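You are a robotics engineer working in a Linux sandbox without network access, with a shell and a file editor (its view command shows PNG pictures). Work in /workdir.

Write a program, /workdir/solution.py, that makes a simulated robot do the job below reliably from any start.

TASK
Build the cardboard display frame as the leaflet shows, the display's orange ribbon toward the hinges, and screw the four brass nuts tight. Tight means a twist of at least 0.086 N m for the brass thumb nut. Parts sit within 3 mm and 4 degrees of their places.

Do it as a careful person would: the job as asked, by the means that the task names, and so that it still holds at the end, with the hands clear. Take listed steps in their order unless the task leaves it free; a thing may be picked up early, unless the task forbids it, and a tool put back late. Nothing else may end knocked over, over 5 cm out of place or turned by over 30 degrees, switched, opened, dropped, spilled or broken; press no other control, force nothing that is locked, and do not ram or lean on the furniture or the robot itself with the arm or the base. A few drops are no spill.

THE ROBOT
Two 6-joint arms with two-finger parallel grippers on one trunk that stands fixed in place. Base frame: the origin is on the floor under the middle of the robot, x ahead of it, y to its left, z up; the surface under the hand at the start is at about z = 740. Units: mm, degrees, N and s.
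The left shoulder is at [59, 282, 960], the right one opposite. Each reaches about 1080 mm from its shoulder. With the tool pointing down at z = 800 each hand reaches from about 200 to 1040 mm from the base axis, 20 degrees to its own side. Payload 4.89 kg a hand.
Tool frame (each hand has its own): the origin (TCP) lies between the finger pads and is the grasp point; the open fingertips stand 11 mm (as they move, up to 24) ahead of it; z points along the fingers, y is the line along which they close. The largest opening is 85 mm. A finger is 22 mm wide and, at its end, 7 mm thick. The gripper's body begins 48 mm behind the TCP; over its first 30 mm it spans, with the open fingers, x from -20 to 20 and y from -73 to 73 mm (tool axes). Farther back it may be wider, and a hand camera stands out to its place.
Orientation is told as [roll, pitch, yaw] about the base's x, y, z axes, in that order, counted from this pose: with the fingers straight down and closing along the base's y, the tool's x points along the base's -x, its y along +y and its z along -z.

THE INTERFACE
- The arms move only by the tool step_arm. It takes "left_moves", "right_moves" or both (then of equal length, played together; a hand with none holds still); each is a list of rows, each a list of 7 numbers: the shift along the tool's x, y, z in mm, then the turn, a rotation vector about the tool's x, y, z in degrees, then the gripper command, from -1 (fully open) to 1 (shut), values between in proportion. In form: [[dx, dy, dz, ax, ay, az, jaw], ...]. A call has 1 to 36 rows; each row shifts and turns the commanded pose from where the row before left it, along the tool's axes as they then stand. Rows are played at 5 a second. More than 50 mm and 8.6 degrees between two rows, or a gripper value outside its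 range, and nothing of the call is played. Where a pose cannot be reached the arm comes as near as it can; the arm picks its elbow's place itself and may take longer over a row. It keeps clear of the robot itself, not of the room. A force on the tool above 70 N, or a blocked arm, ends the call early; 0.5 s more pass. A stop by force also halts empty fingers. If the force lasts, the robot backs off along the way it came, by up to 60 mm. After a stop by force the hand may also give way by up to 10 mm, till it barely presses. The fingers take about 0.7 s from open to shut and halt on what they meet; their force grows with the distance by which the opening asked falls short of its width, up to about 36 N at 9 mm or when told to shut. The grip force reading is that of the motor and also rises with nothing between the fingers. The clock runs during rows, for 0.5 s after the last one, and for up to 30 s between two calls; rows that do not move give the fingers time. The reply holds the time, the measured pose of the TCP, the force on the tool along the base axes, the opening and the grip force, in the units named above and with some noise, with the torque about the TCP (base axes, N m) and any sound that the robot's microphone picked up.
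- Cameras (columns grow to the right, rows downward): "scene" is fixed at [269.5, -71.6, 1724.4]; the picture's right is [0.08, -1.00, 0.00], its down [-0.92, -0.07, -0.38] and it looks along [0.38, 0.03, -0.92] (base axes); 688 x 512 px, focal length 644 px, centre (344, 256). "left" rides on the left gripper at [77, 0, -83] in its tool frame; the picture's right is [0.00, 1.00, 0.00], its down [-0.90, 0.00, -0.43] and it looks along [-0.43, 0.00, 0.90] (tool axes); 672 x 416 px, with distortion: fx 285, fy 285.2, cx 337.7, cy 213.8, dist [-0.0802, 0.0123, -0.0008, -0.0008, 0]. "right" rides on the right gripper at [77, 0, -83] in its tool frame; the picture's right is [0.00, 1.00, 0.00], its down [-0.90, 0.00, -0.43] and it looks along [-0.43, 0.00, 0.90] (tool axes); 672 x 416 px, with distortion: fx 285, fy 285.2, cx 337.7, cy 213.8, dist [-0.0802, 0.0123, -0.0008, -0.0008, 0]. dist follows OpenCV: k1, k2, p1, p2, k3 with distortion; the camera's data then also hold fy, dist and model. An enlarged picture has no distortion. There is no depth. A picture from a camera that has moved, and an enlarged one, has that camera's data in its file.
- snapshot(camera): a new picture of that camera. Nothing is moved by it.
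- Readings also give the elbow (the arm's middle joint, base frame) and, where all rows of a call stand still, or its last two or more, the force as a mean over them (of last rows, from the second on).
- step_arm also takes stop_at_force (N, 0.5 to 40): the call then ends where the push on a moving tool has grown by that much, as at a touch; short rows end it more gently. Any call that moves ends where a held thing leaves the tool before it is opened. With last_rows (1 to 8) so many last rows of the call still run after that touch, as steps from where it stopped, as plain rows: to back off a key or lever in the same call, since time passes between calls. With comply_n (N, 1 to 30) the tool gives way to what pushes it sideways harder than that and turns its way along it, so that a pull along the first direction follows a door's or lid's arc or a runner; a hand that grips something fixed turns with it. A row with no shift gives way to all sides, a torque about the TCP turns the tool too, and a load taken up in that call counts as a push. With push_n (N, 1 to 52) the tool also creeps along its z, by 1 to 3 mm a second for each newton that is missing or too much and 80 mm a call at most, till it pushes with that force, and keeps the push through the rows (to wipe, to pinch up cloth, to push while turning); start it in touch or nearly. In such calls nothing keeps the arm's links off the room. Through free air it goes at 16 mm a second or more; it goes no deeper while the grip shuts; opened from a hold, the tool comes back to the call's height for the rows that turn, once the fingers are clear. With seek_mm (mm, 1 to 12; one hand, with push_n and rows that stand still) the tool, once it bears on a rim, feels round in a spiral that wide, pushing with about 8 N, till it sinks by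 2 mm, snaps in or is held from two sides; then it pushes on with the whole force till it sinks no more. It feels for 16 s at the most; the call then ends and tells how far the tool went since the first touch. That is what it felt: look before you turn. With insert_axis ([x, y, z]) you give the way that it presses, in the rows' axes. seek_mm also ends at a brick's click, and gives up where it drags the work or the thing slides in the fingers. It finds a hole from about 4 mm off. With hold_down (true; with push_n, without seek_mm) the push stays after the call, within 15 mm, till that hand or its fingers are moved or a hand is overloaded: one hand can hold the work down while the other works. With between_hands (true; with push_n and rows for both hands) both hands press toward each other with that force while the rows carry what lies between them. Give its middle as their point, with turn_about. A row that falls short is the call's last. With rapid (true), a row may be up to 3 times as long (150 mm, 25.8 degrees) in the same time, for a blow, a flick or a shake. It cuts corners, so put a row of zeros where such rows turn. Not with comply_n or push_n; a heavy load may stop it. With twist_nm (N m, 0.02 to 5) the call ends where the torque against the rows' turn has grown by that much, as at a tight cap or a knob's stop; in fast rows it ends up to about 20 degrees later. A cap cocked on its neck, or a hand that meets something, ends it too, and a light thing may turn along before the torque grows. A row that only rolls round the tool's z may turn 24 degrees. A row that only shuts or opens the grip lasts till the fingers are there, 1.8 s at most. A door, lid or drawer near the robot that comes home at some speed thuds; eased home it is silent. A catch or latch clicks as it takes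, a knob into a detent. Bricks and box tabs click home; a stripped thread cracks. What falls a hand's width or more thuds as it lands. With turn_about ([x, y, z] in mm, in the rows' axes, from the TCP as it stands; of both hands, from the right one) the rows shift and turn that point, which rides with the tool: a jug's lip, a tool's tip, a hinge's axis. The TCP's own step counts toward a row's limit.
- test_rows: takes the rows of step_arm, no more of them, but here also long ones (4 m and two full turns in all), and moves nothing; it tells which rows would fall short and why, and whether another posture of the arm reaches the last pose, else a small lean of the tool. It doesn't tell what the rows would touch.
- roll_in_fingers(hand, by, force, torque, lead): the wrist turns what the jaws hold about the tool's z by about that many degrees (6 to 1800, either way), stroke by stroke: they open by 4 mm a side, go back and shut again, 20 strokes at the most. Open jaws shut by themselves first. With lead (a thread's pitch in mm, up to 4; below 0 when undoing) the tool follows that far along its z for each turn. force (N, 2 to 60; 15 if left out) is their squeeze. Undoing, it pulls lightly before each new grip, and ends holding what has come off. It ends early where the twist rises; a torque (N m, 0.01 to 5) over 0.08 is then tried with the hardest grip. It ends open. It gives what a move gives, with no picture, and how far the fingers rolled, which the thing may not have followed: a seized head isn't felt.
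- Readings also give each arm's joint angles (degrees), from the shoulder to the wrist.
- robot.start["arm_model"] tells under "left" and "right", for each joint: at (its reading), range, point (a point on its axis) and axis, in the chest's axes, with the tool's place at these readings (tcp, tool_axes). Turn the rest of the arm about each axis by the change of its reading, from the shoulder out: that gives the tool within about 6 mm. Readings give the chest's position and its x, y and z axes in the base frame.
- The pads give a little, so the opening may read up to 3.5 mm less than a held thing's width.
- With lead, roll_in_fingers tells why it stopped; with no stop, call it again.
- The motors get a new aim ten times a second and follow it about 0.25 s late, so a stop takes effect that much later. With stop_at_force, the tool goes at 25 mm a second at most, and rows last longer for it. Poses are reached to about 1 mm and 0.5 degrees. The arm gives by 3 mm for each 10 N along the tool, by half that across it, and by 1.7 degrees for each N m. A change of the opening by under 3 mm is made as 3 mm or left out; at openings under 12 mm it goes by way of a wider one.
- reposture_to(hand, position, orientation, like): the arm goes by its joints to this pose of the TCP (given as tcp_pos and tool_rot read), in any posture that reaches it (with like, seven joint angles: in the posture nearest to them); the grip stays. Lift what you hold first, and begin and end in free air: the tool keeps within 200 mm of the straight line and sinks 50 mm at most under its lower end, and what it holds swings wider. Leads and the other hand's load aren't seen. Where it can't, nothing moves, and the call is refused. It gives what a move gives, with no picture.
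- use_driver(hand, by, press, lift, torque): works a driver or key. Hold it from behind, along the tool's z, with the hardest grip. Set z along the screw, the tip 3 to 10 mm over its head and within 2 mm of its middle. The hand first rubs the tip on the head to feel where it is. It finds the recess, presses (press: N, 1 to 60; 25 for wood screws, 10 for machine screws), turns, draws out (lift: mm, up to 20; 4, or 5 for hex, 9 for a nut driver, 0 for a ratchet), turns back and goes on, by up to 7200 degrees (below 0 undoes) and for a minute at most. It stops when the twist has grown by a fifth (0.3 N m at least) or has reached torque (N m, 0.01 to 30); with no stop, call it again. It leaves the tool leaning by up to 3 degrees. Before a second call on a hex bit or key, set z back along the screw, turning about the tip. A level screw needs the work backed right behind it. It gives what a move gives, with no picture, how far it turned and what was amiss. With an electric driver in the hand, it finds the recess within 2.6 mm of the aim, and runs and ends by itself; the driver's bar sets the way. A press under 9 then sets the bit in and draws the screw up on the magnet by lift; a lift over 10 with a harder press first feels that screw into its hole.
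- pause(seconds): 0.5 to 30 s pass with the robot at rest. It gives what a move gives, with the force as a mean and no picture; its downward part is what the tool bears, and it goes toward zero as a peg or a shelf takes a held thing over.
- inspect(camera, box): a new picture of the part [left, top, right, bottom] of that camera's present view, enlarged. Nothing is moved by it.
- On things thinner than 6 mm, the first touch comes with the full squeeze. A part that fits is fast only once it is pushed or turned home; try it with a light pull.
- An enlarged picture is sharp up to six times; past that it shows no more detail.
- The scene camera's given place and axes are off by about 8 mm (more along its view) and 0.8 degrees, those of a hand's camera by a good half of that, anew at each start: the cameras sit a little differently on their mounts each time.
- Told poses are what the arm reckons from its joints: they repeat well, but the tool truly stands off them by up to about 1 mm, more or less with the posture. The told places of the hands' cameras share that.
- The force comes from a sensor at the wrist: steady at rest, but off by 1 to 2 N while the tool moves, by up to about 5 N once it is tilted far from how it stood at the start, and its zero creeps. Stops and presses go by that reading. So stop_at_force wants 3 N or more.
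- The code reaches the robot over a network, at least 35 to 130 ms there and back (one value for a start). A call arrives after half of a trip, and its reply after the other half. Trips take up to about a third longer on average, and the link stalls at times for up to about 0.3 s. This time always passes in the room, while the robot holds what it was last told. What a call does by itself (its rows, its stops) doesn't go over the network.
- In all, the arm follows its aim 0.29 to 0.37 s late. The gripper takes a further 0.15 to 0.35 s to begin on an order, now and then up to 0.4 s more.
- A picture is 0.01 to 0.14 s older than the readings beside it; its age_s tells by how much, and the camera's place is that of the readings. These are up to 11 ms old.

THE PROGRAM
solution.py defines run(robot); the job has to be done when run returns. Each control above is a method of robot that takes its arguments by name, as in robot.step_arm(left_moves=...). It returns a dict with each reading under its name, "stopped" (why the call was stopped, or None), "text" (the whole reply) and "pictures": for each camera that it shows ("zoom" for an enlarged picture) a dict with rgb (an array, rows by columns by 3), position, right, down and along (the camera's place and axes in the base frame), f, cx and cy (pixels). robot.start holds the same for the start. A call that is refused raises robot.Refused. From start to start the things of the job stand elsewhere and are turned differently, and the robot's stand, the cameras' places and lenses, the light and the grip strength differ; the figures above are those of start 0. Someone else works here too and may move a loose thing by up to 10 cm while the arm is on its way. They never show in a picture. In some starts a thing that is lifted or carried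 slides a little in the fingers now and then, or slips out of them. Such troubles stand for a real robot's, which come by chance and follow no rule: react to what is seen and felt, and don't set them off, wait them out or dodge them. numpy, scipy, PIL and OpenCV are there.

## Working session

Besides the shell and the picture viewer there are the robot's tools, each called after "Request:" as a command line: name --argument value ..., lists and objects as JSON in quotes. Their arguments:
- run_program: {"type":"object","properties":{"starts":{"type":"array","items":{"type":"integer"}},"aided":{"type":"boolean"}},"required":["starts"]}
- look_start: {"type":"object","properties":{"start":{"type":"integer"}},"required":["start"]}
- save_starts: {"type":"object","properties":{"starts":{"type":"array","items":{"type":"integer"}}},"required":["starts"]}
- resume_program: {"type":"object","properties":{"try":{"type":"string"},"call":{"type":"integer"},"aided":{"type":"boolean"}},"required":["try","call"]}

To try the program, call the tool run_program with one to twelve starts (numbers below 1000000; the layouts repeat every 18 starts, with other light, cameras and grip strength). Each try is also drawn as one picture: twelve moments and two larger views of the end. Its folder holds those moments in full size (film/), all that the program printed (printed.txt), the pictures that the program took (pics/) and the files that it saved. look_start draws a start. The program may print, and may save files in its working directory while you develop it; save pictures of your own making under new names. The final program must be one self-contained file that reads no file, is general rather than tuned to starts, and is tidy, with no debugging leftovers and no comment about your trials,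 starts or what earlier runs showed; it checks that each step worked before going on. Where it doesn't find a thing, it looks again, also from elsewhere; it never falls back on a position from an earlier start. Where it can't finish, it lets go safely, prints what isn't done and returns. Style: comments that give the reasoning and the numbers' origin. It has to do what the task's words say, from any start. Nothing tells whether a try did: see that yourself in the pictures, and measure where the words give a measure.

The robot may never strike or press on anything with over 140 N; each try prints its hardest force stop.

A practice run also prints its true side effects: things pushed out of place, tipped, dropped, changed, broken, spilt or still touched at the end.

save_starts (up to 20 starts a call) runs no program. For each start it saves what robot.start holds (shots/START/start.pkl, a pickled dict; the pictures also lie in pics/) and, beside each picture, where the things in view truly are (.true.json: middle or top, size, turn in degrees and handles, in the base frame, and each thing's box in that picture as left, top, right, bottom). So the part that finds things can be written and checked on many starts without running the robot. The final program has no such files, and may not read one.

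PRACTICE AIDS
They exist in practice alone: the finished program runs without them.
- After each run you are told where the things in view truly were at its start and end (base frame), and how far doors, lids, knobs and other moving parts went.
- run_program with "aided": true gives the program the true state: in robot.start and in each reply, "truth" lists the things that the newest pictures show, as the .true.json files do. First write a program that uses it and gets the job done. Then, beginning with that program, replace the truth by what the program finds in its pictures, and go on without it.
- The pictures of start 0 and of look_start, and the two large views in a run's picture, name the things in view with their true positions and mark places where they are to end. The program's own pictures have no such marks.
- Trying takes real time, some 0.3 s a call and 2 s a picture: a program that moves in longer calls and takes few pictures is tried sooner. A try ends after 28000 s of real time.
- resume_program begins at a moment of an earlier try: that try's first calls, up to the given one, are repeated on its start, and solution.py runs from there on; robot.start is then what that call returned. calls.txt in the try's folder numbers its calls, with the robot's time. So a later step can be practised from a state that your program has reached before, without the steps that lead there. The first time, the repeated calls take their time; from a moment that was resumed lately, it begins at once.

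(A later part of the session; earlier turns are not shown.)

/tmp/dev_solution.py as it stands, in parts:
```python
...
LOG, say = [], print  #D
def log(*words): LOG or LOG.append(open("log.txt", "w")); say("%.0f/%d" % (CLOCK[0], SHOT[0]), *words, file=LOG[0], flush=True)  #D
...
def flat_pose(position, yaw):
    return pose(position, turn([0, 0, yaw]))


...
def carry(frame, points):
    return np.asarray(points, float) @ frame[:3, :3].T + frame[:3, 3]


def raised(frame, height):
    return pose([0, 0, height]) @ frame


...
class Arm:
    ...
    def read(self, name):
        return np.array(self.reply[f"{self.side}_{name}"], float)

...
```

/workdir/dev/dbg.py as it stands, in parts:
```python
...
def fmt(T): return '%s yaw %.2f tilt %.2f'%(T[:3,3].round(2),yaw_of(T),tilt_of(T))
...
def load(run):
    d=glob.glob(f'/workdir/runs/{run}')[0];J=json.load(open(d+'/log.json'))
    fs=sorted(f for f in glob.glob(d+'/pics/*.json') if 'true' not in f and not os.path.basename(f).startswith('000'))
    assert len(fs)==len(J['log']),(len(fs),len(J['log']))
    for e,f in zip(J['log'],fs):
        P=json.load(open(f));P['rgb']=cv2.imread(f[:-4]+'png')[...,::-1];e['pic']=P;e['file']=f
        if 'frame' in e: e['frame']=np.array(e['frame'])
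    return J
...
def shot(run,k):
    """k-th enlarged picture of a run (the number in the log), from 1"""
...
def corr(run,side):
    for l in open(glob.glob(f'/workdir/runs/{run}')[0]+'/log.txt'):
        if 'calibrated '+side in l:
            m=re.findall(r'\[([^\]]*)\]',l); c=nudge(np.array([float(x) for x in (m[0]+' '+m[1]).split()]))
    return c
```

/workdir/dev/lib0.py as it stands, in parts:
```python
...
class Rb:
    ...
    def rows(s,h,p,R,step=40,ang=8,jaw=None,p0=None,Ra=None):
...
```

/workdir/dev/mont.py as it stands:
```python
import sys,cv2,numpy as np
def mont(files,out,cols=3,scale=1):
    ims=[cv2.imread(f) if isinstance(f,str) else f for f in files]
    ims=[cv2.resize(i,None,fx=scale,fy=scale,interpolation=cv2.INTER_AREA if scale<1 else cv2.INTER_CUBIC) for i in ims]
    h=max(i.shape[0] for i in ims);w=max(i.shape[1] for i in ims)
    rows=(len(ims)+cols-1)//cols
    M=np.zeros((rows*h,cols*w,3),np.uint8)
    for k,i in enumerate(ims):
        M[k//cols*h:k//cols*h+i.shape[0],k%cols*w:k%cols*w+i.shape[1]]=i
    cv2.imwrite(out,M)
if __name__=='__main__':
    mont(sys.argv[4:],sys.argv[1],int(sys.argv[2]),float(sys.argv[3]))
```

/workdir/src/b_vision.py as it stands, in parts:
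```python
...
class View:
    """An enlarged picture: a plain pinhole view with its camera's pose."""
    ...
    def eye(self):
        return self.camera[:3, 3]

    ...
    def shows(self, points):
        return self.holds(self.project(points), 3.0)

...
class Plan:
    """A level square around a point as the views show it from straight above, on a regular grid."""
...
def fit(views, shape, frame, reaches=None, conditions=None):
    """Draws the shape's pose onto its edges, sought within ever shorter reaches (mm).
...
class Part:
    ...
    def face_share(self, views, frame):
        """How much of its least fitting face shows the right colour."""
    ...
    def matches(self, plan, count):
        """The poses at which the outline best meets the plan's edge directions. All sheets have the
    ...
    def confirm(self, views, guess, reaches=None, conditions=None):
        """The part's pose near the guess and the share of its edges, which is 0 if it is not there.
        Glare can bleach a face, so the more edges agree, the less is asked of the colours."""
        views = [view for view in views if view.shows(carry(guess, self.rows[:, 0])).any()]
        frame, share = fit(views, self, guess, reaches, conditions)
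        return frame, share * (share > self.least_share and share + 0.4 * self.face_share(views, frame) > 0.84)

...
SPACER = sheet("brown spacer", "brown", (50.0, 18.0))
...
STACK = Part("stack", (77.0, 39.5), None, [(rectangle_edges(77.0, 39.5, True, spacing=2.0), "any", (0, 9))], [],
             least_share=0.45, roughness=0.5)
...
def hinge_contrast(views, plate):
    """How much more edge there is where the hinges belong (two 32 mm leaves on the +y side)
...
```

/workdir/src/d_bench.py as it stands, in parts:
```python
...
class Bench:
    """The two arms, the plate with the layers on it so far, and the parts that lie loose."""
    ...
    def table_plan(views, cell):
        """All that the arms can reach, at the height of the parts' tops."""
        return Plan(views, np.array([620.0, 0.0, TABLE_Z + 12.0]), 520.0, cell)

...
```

View /workdir/runs/036_start221/film.png

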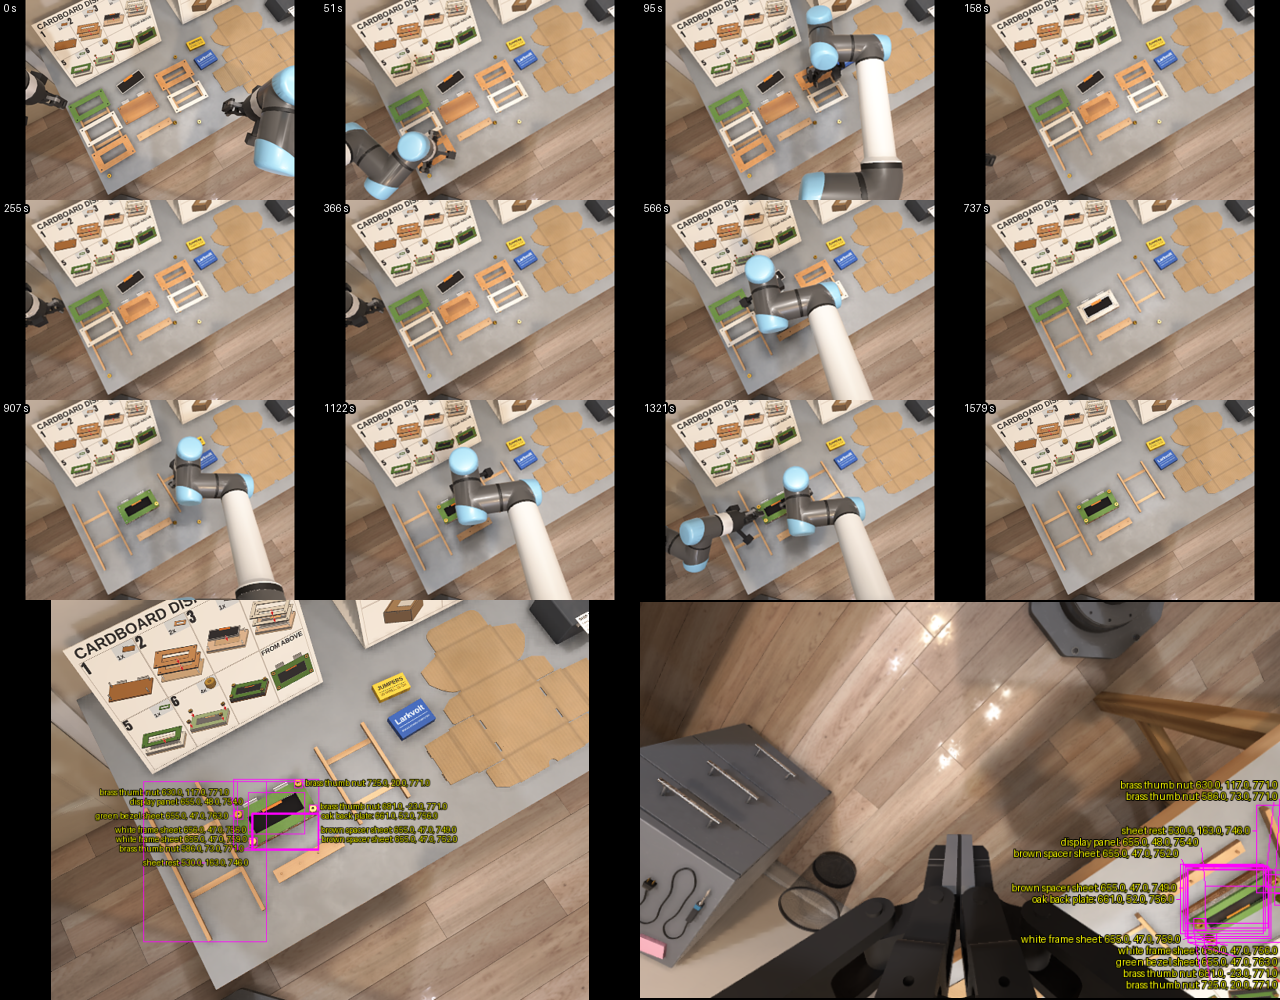

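```bash
cd /workdir; cat > /tmp/t1.py <<'E'
exec(open('/workdir/dev/dbg.py').read())
run='036_start221'
c=corr(run,'left')
for name,ks,cc in (('scene',range(53,62),np.eye(4)),('h1',range(62,66),c),('h2',range(66,70),c),('h3',range(70,74),c)):
    views=[View(shot(run,k),cc) for k in ks]
    plan=Bench.table_plan(views,2.0)
    im=np.clip(plan.rgb[::-1,::-1,::-1],0,255).astype(np.uint8).copy()
    def px(p): return (int(520-(p[1]+520)/2), int(520-(p[0]-100)/2))
    for g in STACK.matches(plan,12):
        top,share=STACK.confirm(views,g,(6.,4.,2.),lies_level)
        if share:
            hc=[hinge_contrast(views,raised(top,-3.6)@flat_pose((0,0,0),y)) for y in (0,180)]
            say(name,fmt(top),round(share,2),np.round(hc,2),'brown',SPACER.face_share(views,top))
            cv2.polylines(im,[np.array([px(p) for p in carry(top,STACK.corners[[0,1,3,2]])])],True,(0,0,255),1)
    for g in SPACER.matches(plan,8):
        vs=[v for v in views if v.shows(carry(g,SPACER.rows[:,0])).any()]
        f,share=fit(vs,SPACER,g)
        say('   spacer',name,fmt(f),round(share,2),round(SPACER.face_share(vs,f),2))
    cv2.imwrite(f'/tmp/{name}.png',im)
mont([cv2.imread(f'/tmp/{n}.png') for n in ('scene','h1','h2','h3')],'view/a.png',2)
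E
python /tmp/t1.py
```

```text
scene [652.77  63.54 748.85] yaw 134.78 tilt 0.06 0.85 [0.53 2.92] brown 0.0
scene [527.12 179.23 758.6 ] yaw 135.57 tilt 0.11 0.84 [0.79 0.83] brown 0.0
scene [ 748.13 -119.96  754.7 ] yaw 132.68 tilt 0.12 0.82 [0.57 0.72] brown 0.0
scene [827.43 -42.93 750.94] yaw 133.78 tilt 0.05 0.87 [0.65 0.66] brown 0.0
scene [604.68 255.84 761.52] yaw 135.20 tilt 0.14 0.99 [0.78 0.7 ] brown 0.0
scene [538.32 165.3  768.12] yaw 135.65 tilt 0.08 0.88 [0.55 0.63] brown 0.0
scene [ 477.66 -240.55  737.15] yaw 134.92 tilt 0.00 0.86 [0.55 0.61] brown 0.0
scene [638.93  73.44 761.09] yaw 134.93 tilt 0.02 0.73 [0.58 1.47] brown 0.0
scene [841.63 -63.69 765.25] yaw 134.22 tilt 0.07 0.62 [0.5  0.67] brown 0.0
scene [587.71 239.7  756.81] yaw 135.05 tilt 0.04 0.71 [0.42 0.85] brown 0.0
scene [402.57 289.06 745.62] yaw 134.80 tilt 0.00 0.84 [0.62 0.62] brown 0.0
scene [ 587.23 -350.12  738.83] yaw 134.92 tilt 0.00 0.82 [0.55 0.49] brown 0.0
   spacer scene [826. -42. 752.] yaw 135.00 tilt 0.00 0.0 0.0
   spacer scene [606. 260. 752.] yaw 135.00 tilt 0.00 0.0 0.0
   spacer scene [652.  64. 752.] yaw 135.00 tilt 0.00 0.0 0.0
   spacer scene [528. 182. 752.] yaw 135.00 tilt 0.00 0.0 0.0
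   spacer scene [ 750. -120.  752.] yaw 132.00 tilt 0.00 0.0 0.0
   spacer scene [846. -62. 752.] yaw 135.00 tilt 0.00 0.0 0.0
   spacer scene [808. -62. 752.] yaw 135.00 tilt 0.00 0.0 0.0
   spacer scene [810. -24. 752.] yaw 132.00 tilt 0.00 0.0 0.0
h1 [606.38 240.64 758.68] yaw 135.64 tilt 0.29 0.95 [0.75 0.68] brown 0.0
h1 [528.01 163.66 759.91] yaw 136.00 tilt 0.26 1.0 [0.85 0.79] brown 0.0
h1 [ 751.33 -138.05  756.78] yaw 132.91 tilt 0.02 0.71 [0.43 0.06] brown 0.0
h1 [534.62 156.58 762.64] yaw 135.86 tilt 0.05 0.76 [0.76 0.81] brown 0.13636363636363635
h1 [ 742.11 -127.99  752.04] yaw 132.85 tilt 0.00 0.65 [0.41 0.08] brown 0.13636363636363635
h1 [591.15 253.47 761.77] yaw 135.41 tilt 0.04 0.78 [0.68 0.69] brown 0.045454545454545456
h1 [461.18 274.81 737.3 ] yaw 44.83 tilt 0.03 0.72 [0.49 0.1 ] brown 0.7272727272727273
h1 [590.61 221.97 755.38] yaw 135.26 tilt 0.11 0.72 [0.36 0.77] brown 0.36363636363636365
h1 [476.76 289.62 735.97] yaw 44.98 tilt 0.02 0.75 [0.48 2.24] brown 0.7272727272727273
h1 [ 765.57 -153.29  753.63] yaw 132.91 tilt 0.03 0.46 [0.42 0.19] brown 0.0
h1 [578.62 235.71 752.29] yaw 135.10 tilt 0.04 0.69 [0.23 0.11] brown 0.36363636363636365
h1 [522.15 155.62 757.37] yaw 135.33 tilt 0.04 0.63 [0.7  0.88] brown 0.09090909090909091
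   spacer h1 [393.89 218.29 756.41] yaw 43.93 tilt 2.58 0.15 0.95
   spacer h1 [489.73 307.64 745.37] yaw 44.69 tilt 2.76 0.09 0.86
   spacer h1 [406.82 232.05 751.23] yaw 44.77 tilt 11.60 0.21 0.86
   spacer h1 [470.06 291.49 759.51] yaw 43.18 tilt 3.91 0.28 0.73
   spacer h1 [456.03 279.17 750.07] yaw 42.39 tilt 4.30 0.04 0.73
   spacer h1 [416.83 242.79 752.49] yaw 45.61 tilt 6.94 0.23 0.77
   spacer h1 [439.43 264.8  752.18] yaw 42.00 tilt 9.71 0.13 0.77
   spacer h1 [562.77 380.61 755.8 ] yaw 44.04 tilt 5.58 0.17 0.64
h2 [654.28  46.03 752.92] yaw 135.07 tilt 0.21 0.96 [0.67 0.95] brown 1.0
h2 [606.68 239.55 758.49] yaw 135.41 tilt 0.30 1.0 [0.82 0.79] brown 0.0
h2 [826.14 -59.39 759.32] yaw 134.11 tilt 0.24 1.0 [0.64 0.76] brown 1.0
h2 [ 746.55 -135.04  761.18] yaw 133.15 tilt 0.42 0.99 [0.57 0.67] brown 0.0
h2 [528.99 162.19 758.74] yaw 135.84 tilt 0.22 0.99 [0.77 0.6 ] brown 0.0
h2 [ 736.47 -124.49  761.59] yaw 133.06 tilt 0.33 0.76 [0.49 0.75] brown 0.0
h2 [518.38 170.2  762.  ] yaw 135.76 tilt 0.02 0.83 [0.75 0.44] brown 0.13636363636363635
h2 [532.84 155.98 762.23] yaw 135.81 tilt 0.02 0.82 [0.79 0.78] brown 0.0
h2 [812.81 -48.62 762.5 ] yaw 133.86 tilt 0.07 0.79 [0.66 0.66] brown 0.8636363636363636
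h2 [587.83 218.86 755.12] yaw 135.66 tilt 0.06 0.76 [0.99 0.86] brown 0.36363636363636365
h2 [590.13 252.44 761.63] yaw 135.27 tilt 0.05 0.72 [0.44 0.74] brown 0.09090909090909091
h2 [512.63 163.6  749.75] yaw 135.09 tilt 0.07 0.68 [0.67 0.55] brown 0.09090909090909091
   spacer h2 [834.63 -61.89 752.95] yaw 133.54 tilt 0.49 0.98 1.0
   spacer h2 [656.41  45.92 750.63] yaw 134.87 tilt 0.11 0.9 1.0
   spacer h2 [639.07  65.55 747.69] yaw 135.60 tilt 1.62 0.33 0.77
   spacer h2 [674.85  26.5  751.86] yaw 134.50 tilt 0.86 0.31 0.77
   spacer h2 [819.31 -86.53 747.04] yaw 134.26 tilt 1.23 0.39 0.41
   spacer h2 [673.07  62.37 750.43] yaw 134.99 tilt 0.15 0.23 0.59
   spacer h2 [641.39  30.1  749.71] yaw 134.98 tilt 0.36 0.36 0.64
   spacer h2 [586.91 223.07 753.78] yaw 132.58 tilt 3.30 0.0 0.36
h3 [655.82  46.84 752.35] yaw 134.95 tilt 0.10 1.0 [0.5  2.65] brown 1.0
h3 [608.29 240.44 757.78] yaw 135.34 tilt 0.08 0.95 [0.93 0.58] brown 0.0
h3 [ 750.97 -135.14  759.51] yaw 132.85 tilt 0.28 0.94 [0.47 0.67] brown 0.0
h3 [ 743.91 -126.84  761.99] yaw 132.88 tilt 0.03 0.79 [0.4  0.67] brown 0.0
h3 [542.36 151.96 759.44] yaw 136.02 tilt 0.01 0.75 [0.56 0.85] brown 0.13636363636363635
h3 [830.07 -59.36 757.17] yaw 134.33 tilt 0.02 0.87 [0.62 0.64] brown 0.7272727272727273
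h3 [530.26 163.75 761.2 ] yaw 135.90 tilt 0.01 0.91 [0.87 0.89] brown 0.0
h3 [644.05  58.73 754.24] yaw 135.06 tilt 0.01 0.71 [0.52 1.6 ] brown 0.8636363636363636
h3 [592.82 224.92 757.21] yaw 134.82 tilt 0.03 0.53 [1.04 0.33] brown 0.36363636363636365
h3 [ 761.08 -145.29  762.12] yaw 132.92 tilt 0.01 0.66 [0.39 0.61] brown 0.045454545454545456
h3 [633.12  69.73 757.33] yaw 134.97 tilt 0.08 0.71 [0.54 0.19] brown 0.7727272727272727
   spacer h3 [655.85  46.61 752.04] yaw 134.97 tilt 0.34 0.89 1.0
   spacer h3 [830.9  -60.42 755.53] yaw 133.85 tilt 0.18 0.76 0.73
   spacer h3 [647.59  54.92 752.8 ] yaw 134.93 tilt 0.75 0.31 0.77
   spacer h3 [635.58  66.92 752.7 ] yaw 134.94 tilt 1.28 0.24 0.68
   spacer h3 [674.76  27.67 752.12] yaw 134.93 tilt 0.93 0.25 0.77
   spacer h3 [672.16  62.74 751.64] yaw 134.82 tilt 0.66 0.23 0.64
   spacer h3 [920.09 492.86 749.21] yaw 105.51 tilt 2.88 0.16 0.77
   spacer h3 [925.08 466.44 750.67] yaw 108.31 tilt 3.77 0.07 0.77
```

View /workdir/view/a.png

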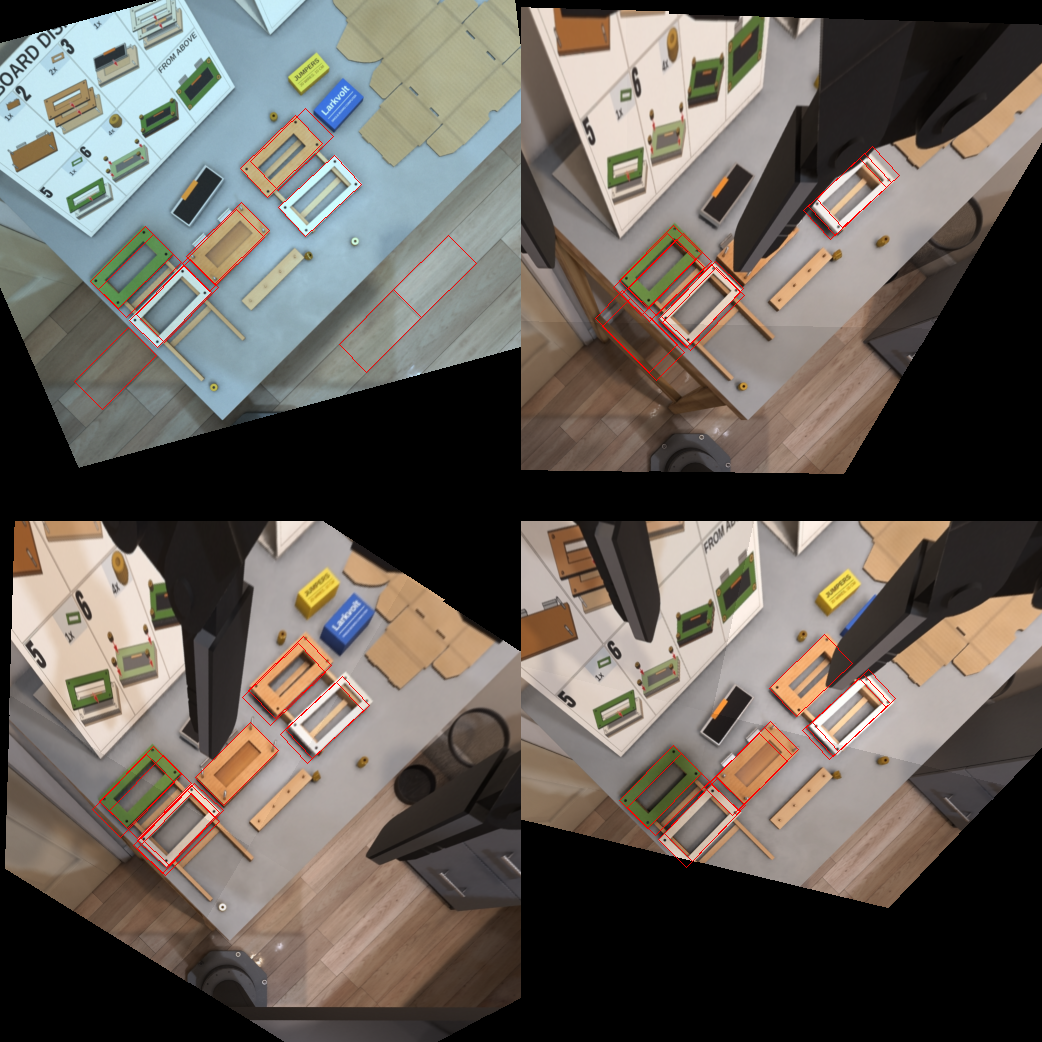

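```bash
cd /workdir; cat > /tmp/t2.py <<'E'
exec(open('/workdir/dev/dbg.py').read())
rows=[]
for d in sorted(glob.glob('/workdir/shots/*'),key=lambda s:int(s.split('/')[-1]))+sorted(glob.glob('/workdir/runs/03[1-6]*')):
    out=[]
    for cam in ('scene','left','right'):
        f=glob.glob(d+f'/pics/*{cam}.json')
        f=[x for x in f if 'true' not in x]
        if not f: out=None;break
        P=json.load(open(sorted(f)[0]));P['rgb']=cv2.imread(sorted(f)[0][:-4]+'png')[...,::-1]
        v=View(P)
        # commonest colour of low chroma around
        mid=np.array([620.,0,740.]) if cam=='scene' else np.array([*P['position'][:2],740.])
        pl=Plan([v],mid,220. if cam=='scene' else 300.,4.0)
        c=pl.rgb[pl.seen]; c=c[(c.min(1)>45)&(c.max(1)<250)]
        l=np.log(c); ch=np.stack([l[:,0]-l[:,1],l[:,2]-l[:,1]],1)
        H,xe,ye=np.histogram2d(ch[:,0],ch[:,1],bins=80,range=[[-.8,.8],[-.8,.8]])
        H=ndimage.gaussian_filter(H,0.8); i,j=np.unravel_index(H.argmax(),H.shape)
        sel=(np.abs(ch-[xe[i]+.01,ye[j]+.01])<0.04).all(1)
        out+= [*np.median(ch[sel],0).round(2), int(np.median(c[sel][:,1])), round(sel.mean(),2)]
    if out: say(d.split('/')[-1].ljust(14),' '.join('%5.2f %5.2f %3d %.2f |'%tuple(out[k:k+4]) for k in (0,4,8)))
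E
python /tmp/t2.py
```

```text
0               0.08 -0.12 159 0.51 |  0.05 -0.11 128 0.37 |  0.09 -0.11 145 0.39 |
1               0.12 -0.14 166 0.59 |  0.06 -0.10 166 0.44 |  0.06 -0.09 210 0.48 |
2               0.07 -0.08 125 0.36 |  0.11 -0.12 137 0.36 |  0.06 -0.05 158 0.42 |
3               0.07 -0.08 152 0.54 |  0.03 -0.07 158 0.36 |  0.08 -0.07 156 0.41 |
4               0.09 -0.13 131 0.54 |  0.09 -0.12 124 0.51 |  0.06 -0.07 162 0.38 |
5               0.03 -0.08 144 0.51 |  0.12 -0.13 145 0.38 |  0.06 -0.07 155 0.34 |
6               0.07 -0.11 119 0.39 |  0.10 -0.10 111 0.39 |  0.15 -0.17 120 0.35 |
7               0.11 -0.12 125 0.51 |  0.12 -0.11 124 0.28 |  0.07 -0.07 141 0.28 |
8              -0.01 -0.06 163 0.57 |  0.03 -0.08 146 0.44 |  0.05 -0.07 203 0.41 |
9               0.08 -0.11 137 0.41 |  0.03 -0.08 138 0.37 |  0.02 -0.08 176 0.28 |
10              0.09 -0.11 153 0.41 |  0.04 -0.08 140 0.37 |  0.07 -0.07 171 0.32 |
11              0.09 -0.12 142 0.53 |  0.03 -0.11 138 0.35 |  0.06 -0.11 146 0.44 |
12              0.08 -0.07 170 0.54 |  0.04 -0.09 153 0.39 |  0.04 -0.06 153 0.44 |
13              0.11 -0.11 135 0.55 |  0.07 -0.07 132 0.42 |  0.09 -0.08 152 0.41 |
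14              0.09 -0.09 164 0.55 |  0.10 -0.12 133 0.39 |  0.21 -0.23 190 0.29 |
15              0.05 -0.10 156 0.47 |  0.04 -0.08 156 0.36 |  0.02 -0.04 167 0.26 |
16              0.15 -0.12 145 0.54 |  0.09 -0.08 138 0.36 |  0.06 -0.07 137 0.51 |
17              0.02 -0.06 141 0.38 |  0.05 -0.09 129 0.44 |  0.02 -0.05 146 0.32 |
100             0.07 -0.11 126 0.45 |  0.05 -0.10 114 0.35 |  0.18 -0.17 122 0.32 |
101             0.05 -0.09 149 0.52 |  0.02 -0.08 133 0.37 |  0.00 -0.08 214 0.38 |
102             0.07 -0.11 138 0.55 |  0.06 -0.13 115 0.53 |  0.04 -0.09 135 0.35 |
103             0.11 -0.10 157 0.54 |  0.07 -0.11 127 0.51 |  0.04 -0.08 188 0.37 |
104             0.08 -0.11 144 0.55 |  0.07 -0.13 153 0.54 |  0.06 -0.10 144 0.33 |
105             0.08 -0.08 149 0.46 |  0.07 -0.10 140 0.40 |  0.06 -0.06 149 0.23 |
106             0.10 -0.13 109 0.49 |  0.08 -0.11 101 0.59 |  0.09 -0.11 115 0.38 |
107             0.03 -0.07 190 0.57 |  0.08 -0.12 153 0.53 |  0.04 -0.11 186 0.27 |
108             0.05 -0.09 131 0.55 |  0.08 -0.12 118 0.39 |  0.09 -0.11 138 0.41 |
109             0.07 -0.12 125 0.39 |  0.06 -0.12 109 0.35 |  0.04 -0.07 143 0.24 |
110             0.10 -0.09 126 0.50 |  0.11 -0.10 138 0.42 |  0.07 -0.05 167 0.39 |
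111             0.08 -0.12 137 0.46 |  0.03 -0.09 115 0.42 |  0.20 -0.25 113 0.43 |
112             0.05 -0.11 106 0.43 |  0.16 -0.17 118 0.51 |  0.07 -0.07 141 0.40 |
113             0.04 -0.12 133 0.53 |  0.06 -0.12 136 0.41 |  0.10 -0.13 159 0.31 |
114             0.10 -0.11 141 0.43 |  0.10 -0.11 133 0.58 |  0.09 -0.09 162 0.31 |
115             0.06 -0.07 113 0.47 |  0.11 -0.13 110 0.40 |  0.29 -0.27 109 0.38 |
116             0.06 -0.11 120 0.50 |  0.07 -0.17  91 0.57 |  0.08 -0.11 145 0.38 |
117             0.02 -0.05 184 0.57 |  0.07 -0.09 169 0.40 |  0.09 -0.12 166 0.28 |
118             0.09 -0.11 115 0.37 |  0.07 -0.10 122 0.40 |  0.05 -0.07 145 0.30 |
119             0.05 -0.09 144 0.55 |  0.10 -0.12 137 0.38 |  0.11 -0.08 153 0.42 |
120             0.09 -0.09 137 0.57 |  0.08 -0.11 149 0.50 |  0.09 -0.07 168 0.38 |
121             0.03 -0.09 149 0.59 |  0.06 -0.11 125 0.52 |  0.08 -0.06 171 0.46 |
122             0.09 -0.08 136 0.54 |  0.12 -0.11 144 0.43 |  0.08 -0.07 154 0.45 |
123             0.01 -0.02 122 0.47 |  0.07 -0.05 114 0.41 |  0.07 -0.04 143 0.34 |
124             0.09 -0.11 172 0.54 |  0.12 -0.12 163 0.48 |  0.06 -0.09 155 0.52 |
125             0.02 -0.03 153 0.53 |  0.10 -0.06 139 0.31 |  0.03 -0.03 192 0.36 |
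126             0.09 -0.12 119 0.53 |  0.03 -0.06 128 0.35 |  0.08 -0.09 165 0.41 |
127             0.04 -0.09 137 0.55 |  0.04 -0.07 128 0.53 | -0.01 -0.05 169 0.41 |
128             0.08 -0.13 122 0.44 |  0.09 -0.11 133 0.41 |  0.09 -0.11 163 0.44 |
129             0.09 -0.13 133 0.52 |  0.07 -0.13 127 0.39 |  0.21 -0.25 121 0.36 |
130             0.11 -0.13 135 0.38 |  0.10 -0.13 106 0.39 |  0.05 -0.06 127 0.31 |
131             0.08 -0.12 137 0.55 |  0.05 -0.11 142 0.48 |  0.04 -0.07 174 0.25 |
132             0.09 -0.09 145 0.46 |  0.04 -0.10 160 0.46 |  0.08 -0.09 142 0.28 |
133             0.06 -0.09 149 0.54 |  0.09 -0.12 157 0.31 |  0.27 -0.27 132 0.33 |
134             0.06 -0.10 184 0.59 |  0.06 -0.08 161 0.49 |  0.07 -0.07 204 0.39 |
135             0.04 -0.08 157 0.45 |  0.04 -0.08 113 0.35 |  0.02 -0.08 142 0.30 |
136             0.06 -0.11 152 0.41 |  0.07 -0.13 139 0.30 |  0.07 -0.09 144 0.27 |
137             0.11 -0.09 159 0.45 | -0.04 -0.02 167 0.47 |  0.04 -0.04 186 0.37 |
138             0.12 -0.13 163 0.57 |  0.07 -0.10 132 0.46 |  0.08 -0.09 151 0.33 |
139             0.09 -0.11 123 0.57 |  0.07 -0.11 135 0.50 |  0.04 -0.08 178 0.35 |
140             0.12 -0.10 135 0.55 |  0.03 -0.04 122 0.49 |  0.07 -0.07 147 0.34 |
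141             0.11 -0.15 112 0.51 |  0.08 -0.09 114 0.36 |  0.09 -0.11 155 0.31 |
142             0.07 -0.13 132 0.53 |  0.10 -0.13 140 0.48 |  0.11 -0.09 145 0.37 |
143             0.10 -0.15 160 0.50 |  0.07 -0.12 132 0.55 |  0.09 -0.10 167 0.32 |
144             0.06 -0.11 155 0.57 |  0.05 -0.09 158 0.39 |  0.07 -0.09 161 0.36 |
145             0.10 -0.12 132 0.52 |  0.08 -0.11 122 0.55 |  0.08 -0.08 131 0.30 |
146             0.02 -0.07 149 0.48 |  0.10 -0.11 151 0.51 |  0.01 -0.04 177 0.39 |
147             0.14 -0.13 126 0.50 |  0.10 -0.11 127 0.29 |  0.19 -0.19 120 0.36 |
148             0.07 -0.13 151 0.48 |  0.13 -0.15 137 0.51 |  0.01 -0.05 216 0.41 |
149             0.04 -0.07 133 0.54 |  0.07 -0.07 131 0.42 |  0.09 -0.10 147 0.38 |
150             0.03 -0.06 155 0.49 |  0.11 -0.11 154 0.36 |  0.08 -0.08 189 0.38 |
151             0.12 -0.10 161 0.54 |  0.11 -0.10 166 0.37 |  0.07 -0.07 168 0.34 |
152             0.03 -0.07 130 0.54 |  0.11 -0.12 133 0.44 |  0.05 -0.05 164 0.33 |
153             0.08 -0.05 184 0.51 |  0.07 -0.05 156 0.38 | -0.00 -0.02 176 0.29 |
154             0.03 -0.08 149 0.41 |  0.06 -0.08 124 0.40 |  0.08 -0.07 169 0.30 |
155            -0.01 -0.02 163 0.58 |  0.05 -0.05 175 0.43 |  0.03 -0.03 181 0.35 |
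156             0.06 -0.09 136 0.55 | -0.05 -0.05 129 0.39 | -0.01 -0.06 155 0.29 |
157             0.04 -0.06 156 0.51 |  0.08 -0.08 131 0.45 |  0.08 -0.06 159 0.48 |
158             0.05 -0.09 146 0.54 |  0.08 -0.13 136 0.52 |  0.09 -0.10 159 0.45 |
159             0.06 -0.10 142 0.48 |  0.05 -0.08 128 0.37 |  0.19 -0.19 135 0.35 |
031_start1      0.12 -0.14 166 0.59 |  0.06 -0.10 166 0.44 |  0.06 -0.09 210 0.48 |
031_start10     0.09 -0.11 153 0.41 |  0.04 -0.08 140 0.37 |  0.07 -0.07 171 0.32 |
031_start102    0.07 -0.11 138 0.55 |  0.06 -0.13 115 0.53 |  0.04 -0.09 135 0.35 |
031_start103    0.11 -0.10 157 0.54 |  0.07 -0.11 127 0.51 |  0.04 -0.08 188 0.37 |
031_start107    0.03 -0.07 190 0.57 |  0.08 -0.12 153 0.53 |  0.04 -0.11 186 0.27 |
031_start6      0.07 -0.11 119 0.39 |  0.10 -0.10 111 0.39 |  0.15 -0.17 120 0.35 |
032_start199    0.14 -0.10 140 0.53 |  0.11 -0.11 125 0.46 |  0.06 -0.05 145 0.38 |
032_start203    0.06 -0.10 136 0.52 |  0.07 -0.12 116 0.50 |  0.08 -0.09 159 0.35 |
032_start207    0.07 -0.09 149 0.48 |  0.05 -0.11 135 0.36 |  0.09 -0.13 163 0.33 |
032_start208    0.03 -0.10 134 0.43 |  0.04 -0.09 118 0.39 |  0.24 -0.27 103 0.39 |
032_start210    0.06 -0.05 162 0.55 |  0.03 -0.03 132 0.49 | -0.00 -0.00 171 0.33 |
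032_start211    0.04 -0.12 149 0.58 |  0.03 -0.08 152 0.58 |  0.01 -0.07 179 0.44 |
032_start214    0.02 -0.07 155 0.58 |  0.09 -0.12 151 0.45 |  0.09 -0.08 157 0.33 |
032_start215    0.01 -0.08 154 0.49 |  0.06 -0.12 153 0.39 |  0.09 -0.11 165 0.25 |
033_start107    0.03 -0.07 190 0.57 |  0.08 -0.12 153 0.53 |  0.04 -0.11 186 0.27 |
033_start199    0.14 -0.10 140 0.53 |  0.11 -0.11 125 0.46 |  0.06 -0.05 145 0.38 |
033_start207    0.07 -0.09 149 0.48 |  0.05 -0.11 135 0.36 |  0.09 -0.13 163 0.33 |
036_start216    0.12 -0.11 132 0.54 |  0.07 -0.09 143 0.47 |  0.06 -0.07 145 0.33 |
036_start218    0.09 -0.13 123 0.45 |  0.02 -0.11 121 0.40 |  0.10 -0.12 144 0.36 |
036_start219    0.12 -0.09 132 0.44 |  0.10 -0.11 135 0.41 |  0.10 -0.09 190 0.28 |
036_start220    0.10 -0.09 162 0.44 |  0.09 -0.08 152 0.42 |  0.13 -0.10 184 0.41 |
036_start221   -0.19  0.09 166 0.56 |  0.04 -0.01 133 0.36 | -0.00  0.00 183 0.36 |
036_start222    0.09 -0.09 173 0.52 |  0.07 -0.08 167 0.40 |  0.07 -0.03 187 0.37 |
036_start223    0.02 -0.03 152 0.55 |  0.02 -0.03 131 0.30 |  0.07 -0.07 180 0.36 |
036_start224    0.13 -0.11 110 0.48 |  0.10 -0.10 117 0.33 |  0.03 -0.03 137 0.37 |
036_start226    0.10 -0.12 119 0.44 |  0.14 -0.15 124 0.31 |  0.21 -0.23 122 0.41 |
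036_start227    0.05 -0.07 175 0.55 |  0.03 -0.09 148 0.40 |  0.06 -0.08 147 0.41 |
```

```bash
cd /workdir; sed -n 1,200p runs/036_start223/log.txt | cut -c1-200 | awk -F/ '$1>=95 && $1<=400'; ls dev
```

```text
98/29 sighted brown spacer [515.98  92.06 754.96] yaw 136.11 tilt 0.11
102/30       follow share 0.95
102/30    over left [515.86  91.91 754.88] yaw 136.10 tilt 0.08 grasp [-0.    0.    5.73] yaw -0.00 tilt 180.00
110/31       follow share 0.90
110/31    held [0.83 0.08 5.95] yaw -0.18 tilt 179.47 w 78.0 15.9 sharp-rough [0. 0. 0.] [0. 0. 0.]
110/31    stop left 112.5 stopped in row 7 (left hand): the held thing left the tool; the commanded pose is now the measured one [0.6 0.8 0.2]
112/31 PRINT Noticed: the left hand did not get to [737.  18. 817.] (stopped in row 7 (left hand): the held thing left the tool; the commanded pose is now the measured one).
112/31 TROUBLE in bring
140/34 check: absent brown spacer
145/43 overview plate [709.32  15.35 740.61] yaw -38.12 tilt 0.05
145/43 survey {'brown spacer': [array([535.,  60.]), array([913., -47.])], 'display': [array([796., 127.])], 'white frame': [array([581., 158.]), array([ 831., -120.])], 'green bezel': [array([660., 2
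157/44    outline shares [np.float64(0.69), np.float64(0.71)]
157/46    joint [725.51  26.72 747.19] yaw -37.41 tilt 0.01 share 0.90
157/46 plate right [725.56  26.71 747.19] yaw -37.44 tilt 0.00 share 0.90
160/47 sighted brown spacer [551.    70.17 754.  ] yaw 137.27 tilt 8.07
164/48       follow share 0.94
164/48    over right [550.62  70.   754.02] yaw 137.31 tilt 7.45 grasp [-0.    0.    5.73] yaw -0.00 tilt 180.00
173/49       follow share 0.78
173/49    held [1.8  0.07 8.98] yaw 0.28 tilt 178.73 w 78.4 17.3 sharp-rough [0. 0. 0.] [0. 0. 0.]
178/50    near studs [-0.04  0.35  0.  ] share 1.00
180/51       follow share 0.77
180/53    held [ 1.82 -0.06  8.9 ] yaw 0.37 tilt 178.78 w 78.4 17.5 sharp-rough [0.06 0.1  0.07] [ 0.16 -0.02 -0.09]
184/53    hover [[0.14, 0.84], [0.34, 0.84], [0.14, 0.45], [0.33, 0.45]]
187/53    lowered: touched False short -0.5 entered 23.7 [[0.17, -0.02], [0.36, -0.02], [0.17, -0.41], [0.36, -0.41]]
193/56    outline shares [np.float64(0.87), np.float64(0.86)]
193/58    joint [725.36  27.11 747.57] yaw -37.53 tilt 0.01 share 0.76
193/58 plate right [725.39  27.02 747.57] yaw -37.53 tilt 0.01 share 0.76
193/58 check brown spacer [[-0.06, 0.26, -0.42], [-0.23, 0.26, -0.23], [-0.06, 0.59, 0.14], [-0.23, 0.59, 0.33]] True
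204/59    outline shares [np.float64(0.89), np.float64(0.88)]
204/61    joint [724.94  27.52 746.02] yaw -37.47 tilt 0.01 share 0.77
204/61 plate left [724.98  27.45 746.02] yaw -37.48 tilt 0.01 share 0.77
208/62 sighted brown spacer [929.08 -31.85 754.57] yaw 131.63 tilt 0.03
212/63       follow share 0.99
212/63    over left [929.32 -31.76 754.33] yaw 131.65 tilt 0.07 grasp [ 5.58 -0.    9.02] yaw -0.00 tilt 156.00
222/64       follow share 0.94
222/64    held [-1.23  0.08 10.99] yaw -0.12 tilt 155.79 w 78.0 15.9 sharp-rough [0. 0. 0.] [0. 0. 0.]
226/65    near studs [ 0.02 -0.19 -0.  ] share 0.82
228/66       follow share 0.98
228/68    held [-1.25  0.07 11.06] yaw -0.10 tilt 155.79 w 78.0 16.0 sharp-rough [0.05 0.01 0.01] [ 0.03 -0.03 -0.02]
234/68    hover [[-0.15, 0.13], [0.25, 0.13], [-0.15, -0.66], [0.25, -0.66]]
236/68    lowered: touched False short -0.3 entered 17.9 [[-0.47, -0.11], [-0.06, -0.11], [-0.47, -0.91], [-0.07, -0.91]]
242/71    outline shares [np.float64(0.97), np.float64(0.96)]
242/73    joint [724.99  27.84 745.91] yaw -37.69 tilt 0.00 share 0.83
242/73 plate left [725.07  27.63 745.91] yaw -37.61 tilt 0.01 share 0.83
242/73 check brown spacer [[-0.34, 0.4, -0.22], [-0.17, 0.4, -0.21], [-0.34, 0.07, 0.17], [-0.17, 0.07, 0.18]] True
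246/74    outline shares [np.float64(0.95), np.float64(0.95)]
246/76    joint [724.99  27.84 745.9 ] yaw -37.69 tilt 0.00 share 0.83
246/76 plate left [725.07  27.62 745.9 ] yaw -37.60 tilt 0.01 share 0.83
250/77 sighted display [810.48 139.42 752.83] yaw -36.71 tilt 0.19
252/78       follow share 0.99
252/78    over left [810.1  139.37 753.26] yaw -36.70 tilt 0.05 grasp [ 0.   0.  14.5] yaw 180.00 tilt 180.00
262/79       follow share 0.94
262/79    held [-0.69  0.13 15.04] yaw -179.91 tilt 179.55 w 48.0 17.9 sharp-rough [0. 0. 0.] [0. 0. 0.]
266/80    near studs [-0.15 -0.02  0.  ] share 0.96
269/81       follow share 0.92
269/83    held [-0.6   0.09 14.99] yaw -179.90 tilt 179.56 w 48.0 17.8 sharp-rough [-0.11 -0.04  0.06] [-0.11 -0.02 -0.02]
275/83    hover [[-0.26, -0.81], [-0.6, -0.81], [-0.26, 0.04], [-0.6, 0.04]]
276/83    lowered: touched False short 0.7 entered 25.8 [[-0.24, -0.67], [-0.58, -0.67], [-0.24, 0.18], [-0.58, 0.18]]
279/84       follow share 0.92
279/86    held [-0.6   0.09 14.99] yaw -179.91 tilt 179.55 w 48.0 18.2 sharp-rough [-0.11 -0.04  0.07] [-0.11 -0.01 -0.02]
282/86    hover [[0.8, -0.38], [0.45, -0.39], [0.79, 0.48], [0.45, 0.48]]
282/86    stop left 283.4 stopped in row 4 (left hand): the force on the tool changed by as much as was asked; the commanded pose now li [-0.2  0.1 -1.4]
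283/86    lowered: touched True short 6.1 entered 20.4 [[1.0, -0.54], [0.65, -0.54], [0.99, 0.32], [0.65, 0.32]]
286/87       follow share 0.92
286/89    held [-0.51  0.08 14.82] yaw -179.93 tilt 178.46 w 48.0 16.0 sharp-rough [-0.05 -0.04  0.04] [-0.06  0.03 -0.01]
288/89    hover [[0.53, 0.18], [0.6, 0.18], [0.53, 0.0], [0.6, 0.0]]
290/89    lowered: touched False short 0.8 entered 25.7 [[0.49, 0.37], [0.56, 0.37], [0.49, 0.2], [0.56, 0.2]]
296/92    outline shares [np.float64(0.94), np.float64(0.95)]
296/94    joint [724.92  27.35 745.98] yaw -37.58 tilt 0.00 share 0.67
296/94 plate left [724.88  27.38 745.98] yaw -37.61 tilt 0.01 share 0.67
296/94 check display [[0.44, 0.49, -0.12], [0.54, 0.48, -0.17], [0.44, 0.25, -0.25], [0.54, 0.25, -0.3]] True
299/95    outline shares [np.float64(0.95), np.float64(0.94)]
299/97    joint [724.93  27.35 746.09] yaw -37.59 tilt 0.01 share 0.67
299/97 plate left [724.88  27.39 746.09] yaw -37.61 tilt 0.01 share 0.67
303/98 sighted white frame [595.79 170.32 754.54] yaw 135.51 tilt 0.27
306/99       follow share 0.94
306/99    over left [595.63 170.14 754.98] yaw 135.58 tilt 0.04 grasp [-0.    0.    5.73] yaw -0.00 tilt 180.00
316/100       follow share 0.99
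316/100    held [0.58 0.06 6.2 ] yaw -0.14 tilt 179.57 w 78.0 17.9 sharp-rough [0. 0. 0.] [0. 0. 0.]
320/101    near studs [0.15 0.1  0.  ] share 0.96
323/102       follow share 0.88
323/104    held [0.55 0.03 6.28] yaw -0.15 tilt 179.55 w 78.0 17.2 sharp-rough [-0.    0.01 -0.06] [0.02 0.01 0.  ]
328/104    hover [[0.37, 0.51], [0.29, 0.51], [0.37, 0.67], [0.29, 0.67]]
330/104    lowered: touched False short -0.1 entered 14.0 [[0.19, 0.24], [0.11, 0.24], [0.19, 0.41], [0.11, 0.41]]
336/107    outline shares [np.float64(0.98), np.float64(0.97)]
336/109    joint [724.72  27.79 745.96] yaw -37.56 tilt 0.01 share 0.78
336/109 plate left [725.    27.69 745.96] yaw -37.58 tilt 0.01 share 0.78
336/109 check white frame [[-0.36, -0.22, -0.27], [-0.33, -0.22, -0.26], [-0.36, -0.28, 0.04], [-0.33, -0.28, 0.06]] True
347/110    outline shares [np.float64(0.56), np.float64(0.58)]
347/112    joint [725.18  27.1  747.46] yaw -37.64 tilt 0.01 share 0.73
347/112 plate right [725.48  26.97 747.46] yaw -37.62 tilt 0.00 share 0.73
350/113 sighted white frame [ 848.84 -106.73  755.38] yaw 130.61 tilt 0.75
354/114       follow share 0.95
354/114    over right [ 848.53 -106.47  755.95] yaw 130.55 tilt 0.28 grasp [-0.    0.    5.73] yaw -0.00 tilt 180.00
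363/115       follow share 0.86
363/115    held [ 0.26 -0.06  5.2 ] yaw 0.13 tilt 179.96 w 78.0 18.1 sharp-rough [0. 0. 0.] [0. 0. 0.]
363/115    stop right 366.9 stopped in row 11 (right hand): the held thing left the tool; the commanded pose is now the measured one [-0.6  0.3 -0.1]
367/115 PRINT Noticed: the right hand did not get to [737.  18. 817.] (stopped in row 11 (right hand): the held thing left the tool; the commanded pose is now the measured one).
367/115 TROUBLE in bring
377/118 check white frame [[14.63, -6.95, 2.76], [13.96, -6.95, 2.9], [14.06, -5.66, 15.93], [13.39, -5.66, 16.08]] False
377/118 PRINT The white frame lies amiss on the stack.
384/119       follow share 0.90
384/119    over right [732.51  13.47 771.11] yaw 142.84 tilt 4.83 grasp [0.   0.   5.73] yaw 180.00 tilt 180.00
393/120       follow share 0.90
393/120    held [-0.25 -0.    4.73] yaw 179.96 tilt 179.22 w 78.0 15.9 sharp-rough [0. 0. 0.] [0. 0. 0.]
396/121    near studs [-0.08 -0.06  0.  ] share 1.00
398/122       follow share 0.90
398/124    held [-0.21 -0.03  4.65] yaw 179.99 tilt 179.42 w 78.0 15.7 sharp-rough [-0.05 -0.03  0.08] [-0.    0.08 -0.03]
ba1.py
build.py
col.py
common.py
corr.json
dbg.py
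e1.py
e10.py
e2.py
e3.py
e4.py
e5.py
e6.py
e7.py
e8.py
e9.py
ed.py
exp.py
lay.py
lf.py
lib0.py
meas.py
mkres.py
mont.py
names.py
reg.sh
replay.py
res.py
sum.sh
t1.py
t10.py
t2.py
t3.py
t4.py
t5.py
t6.py
t7.py
t8.py
t9.py
t_scene.py
x1.py
```

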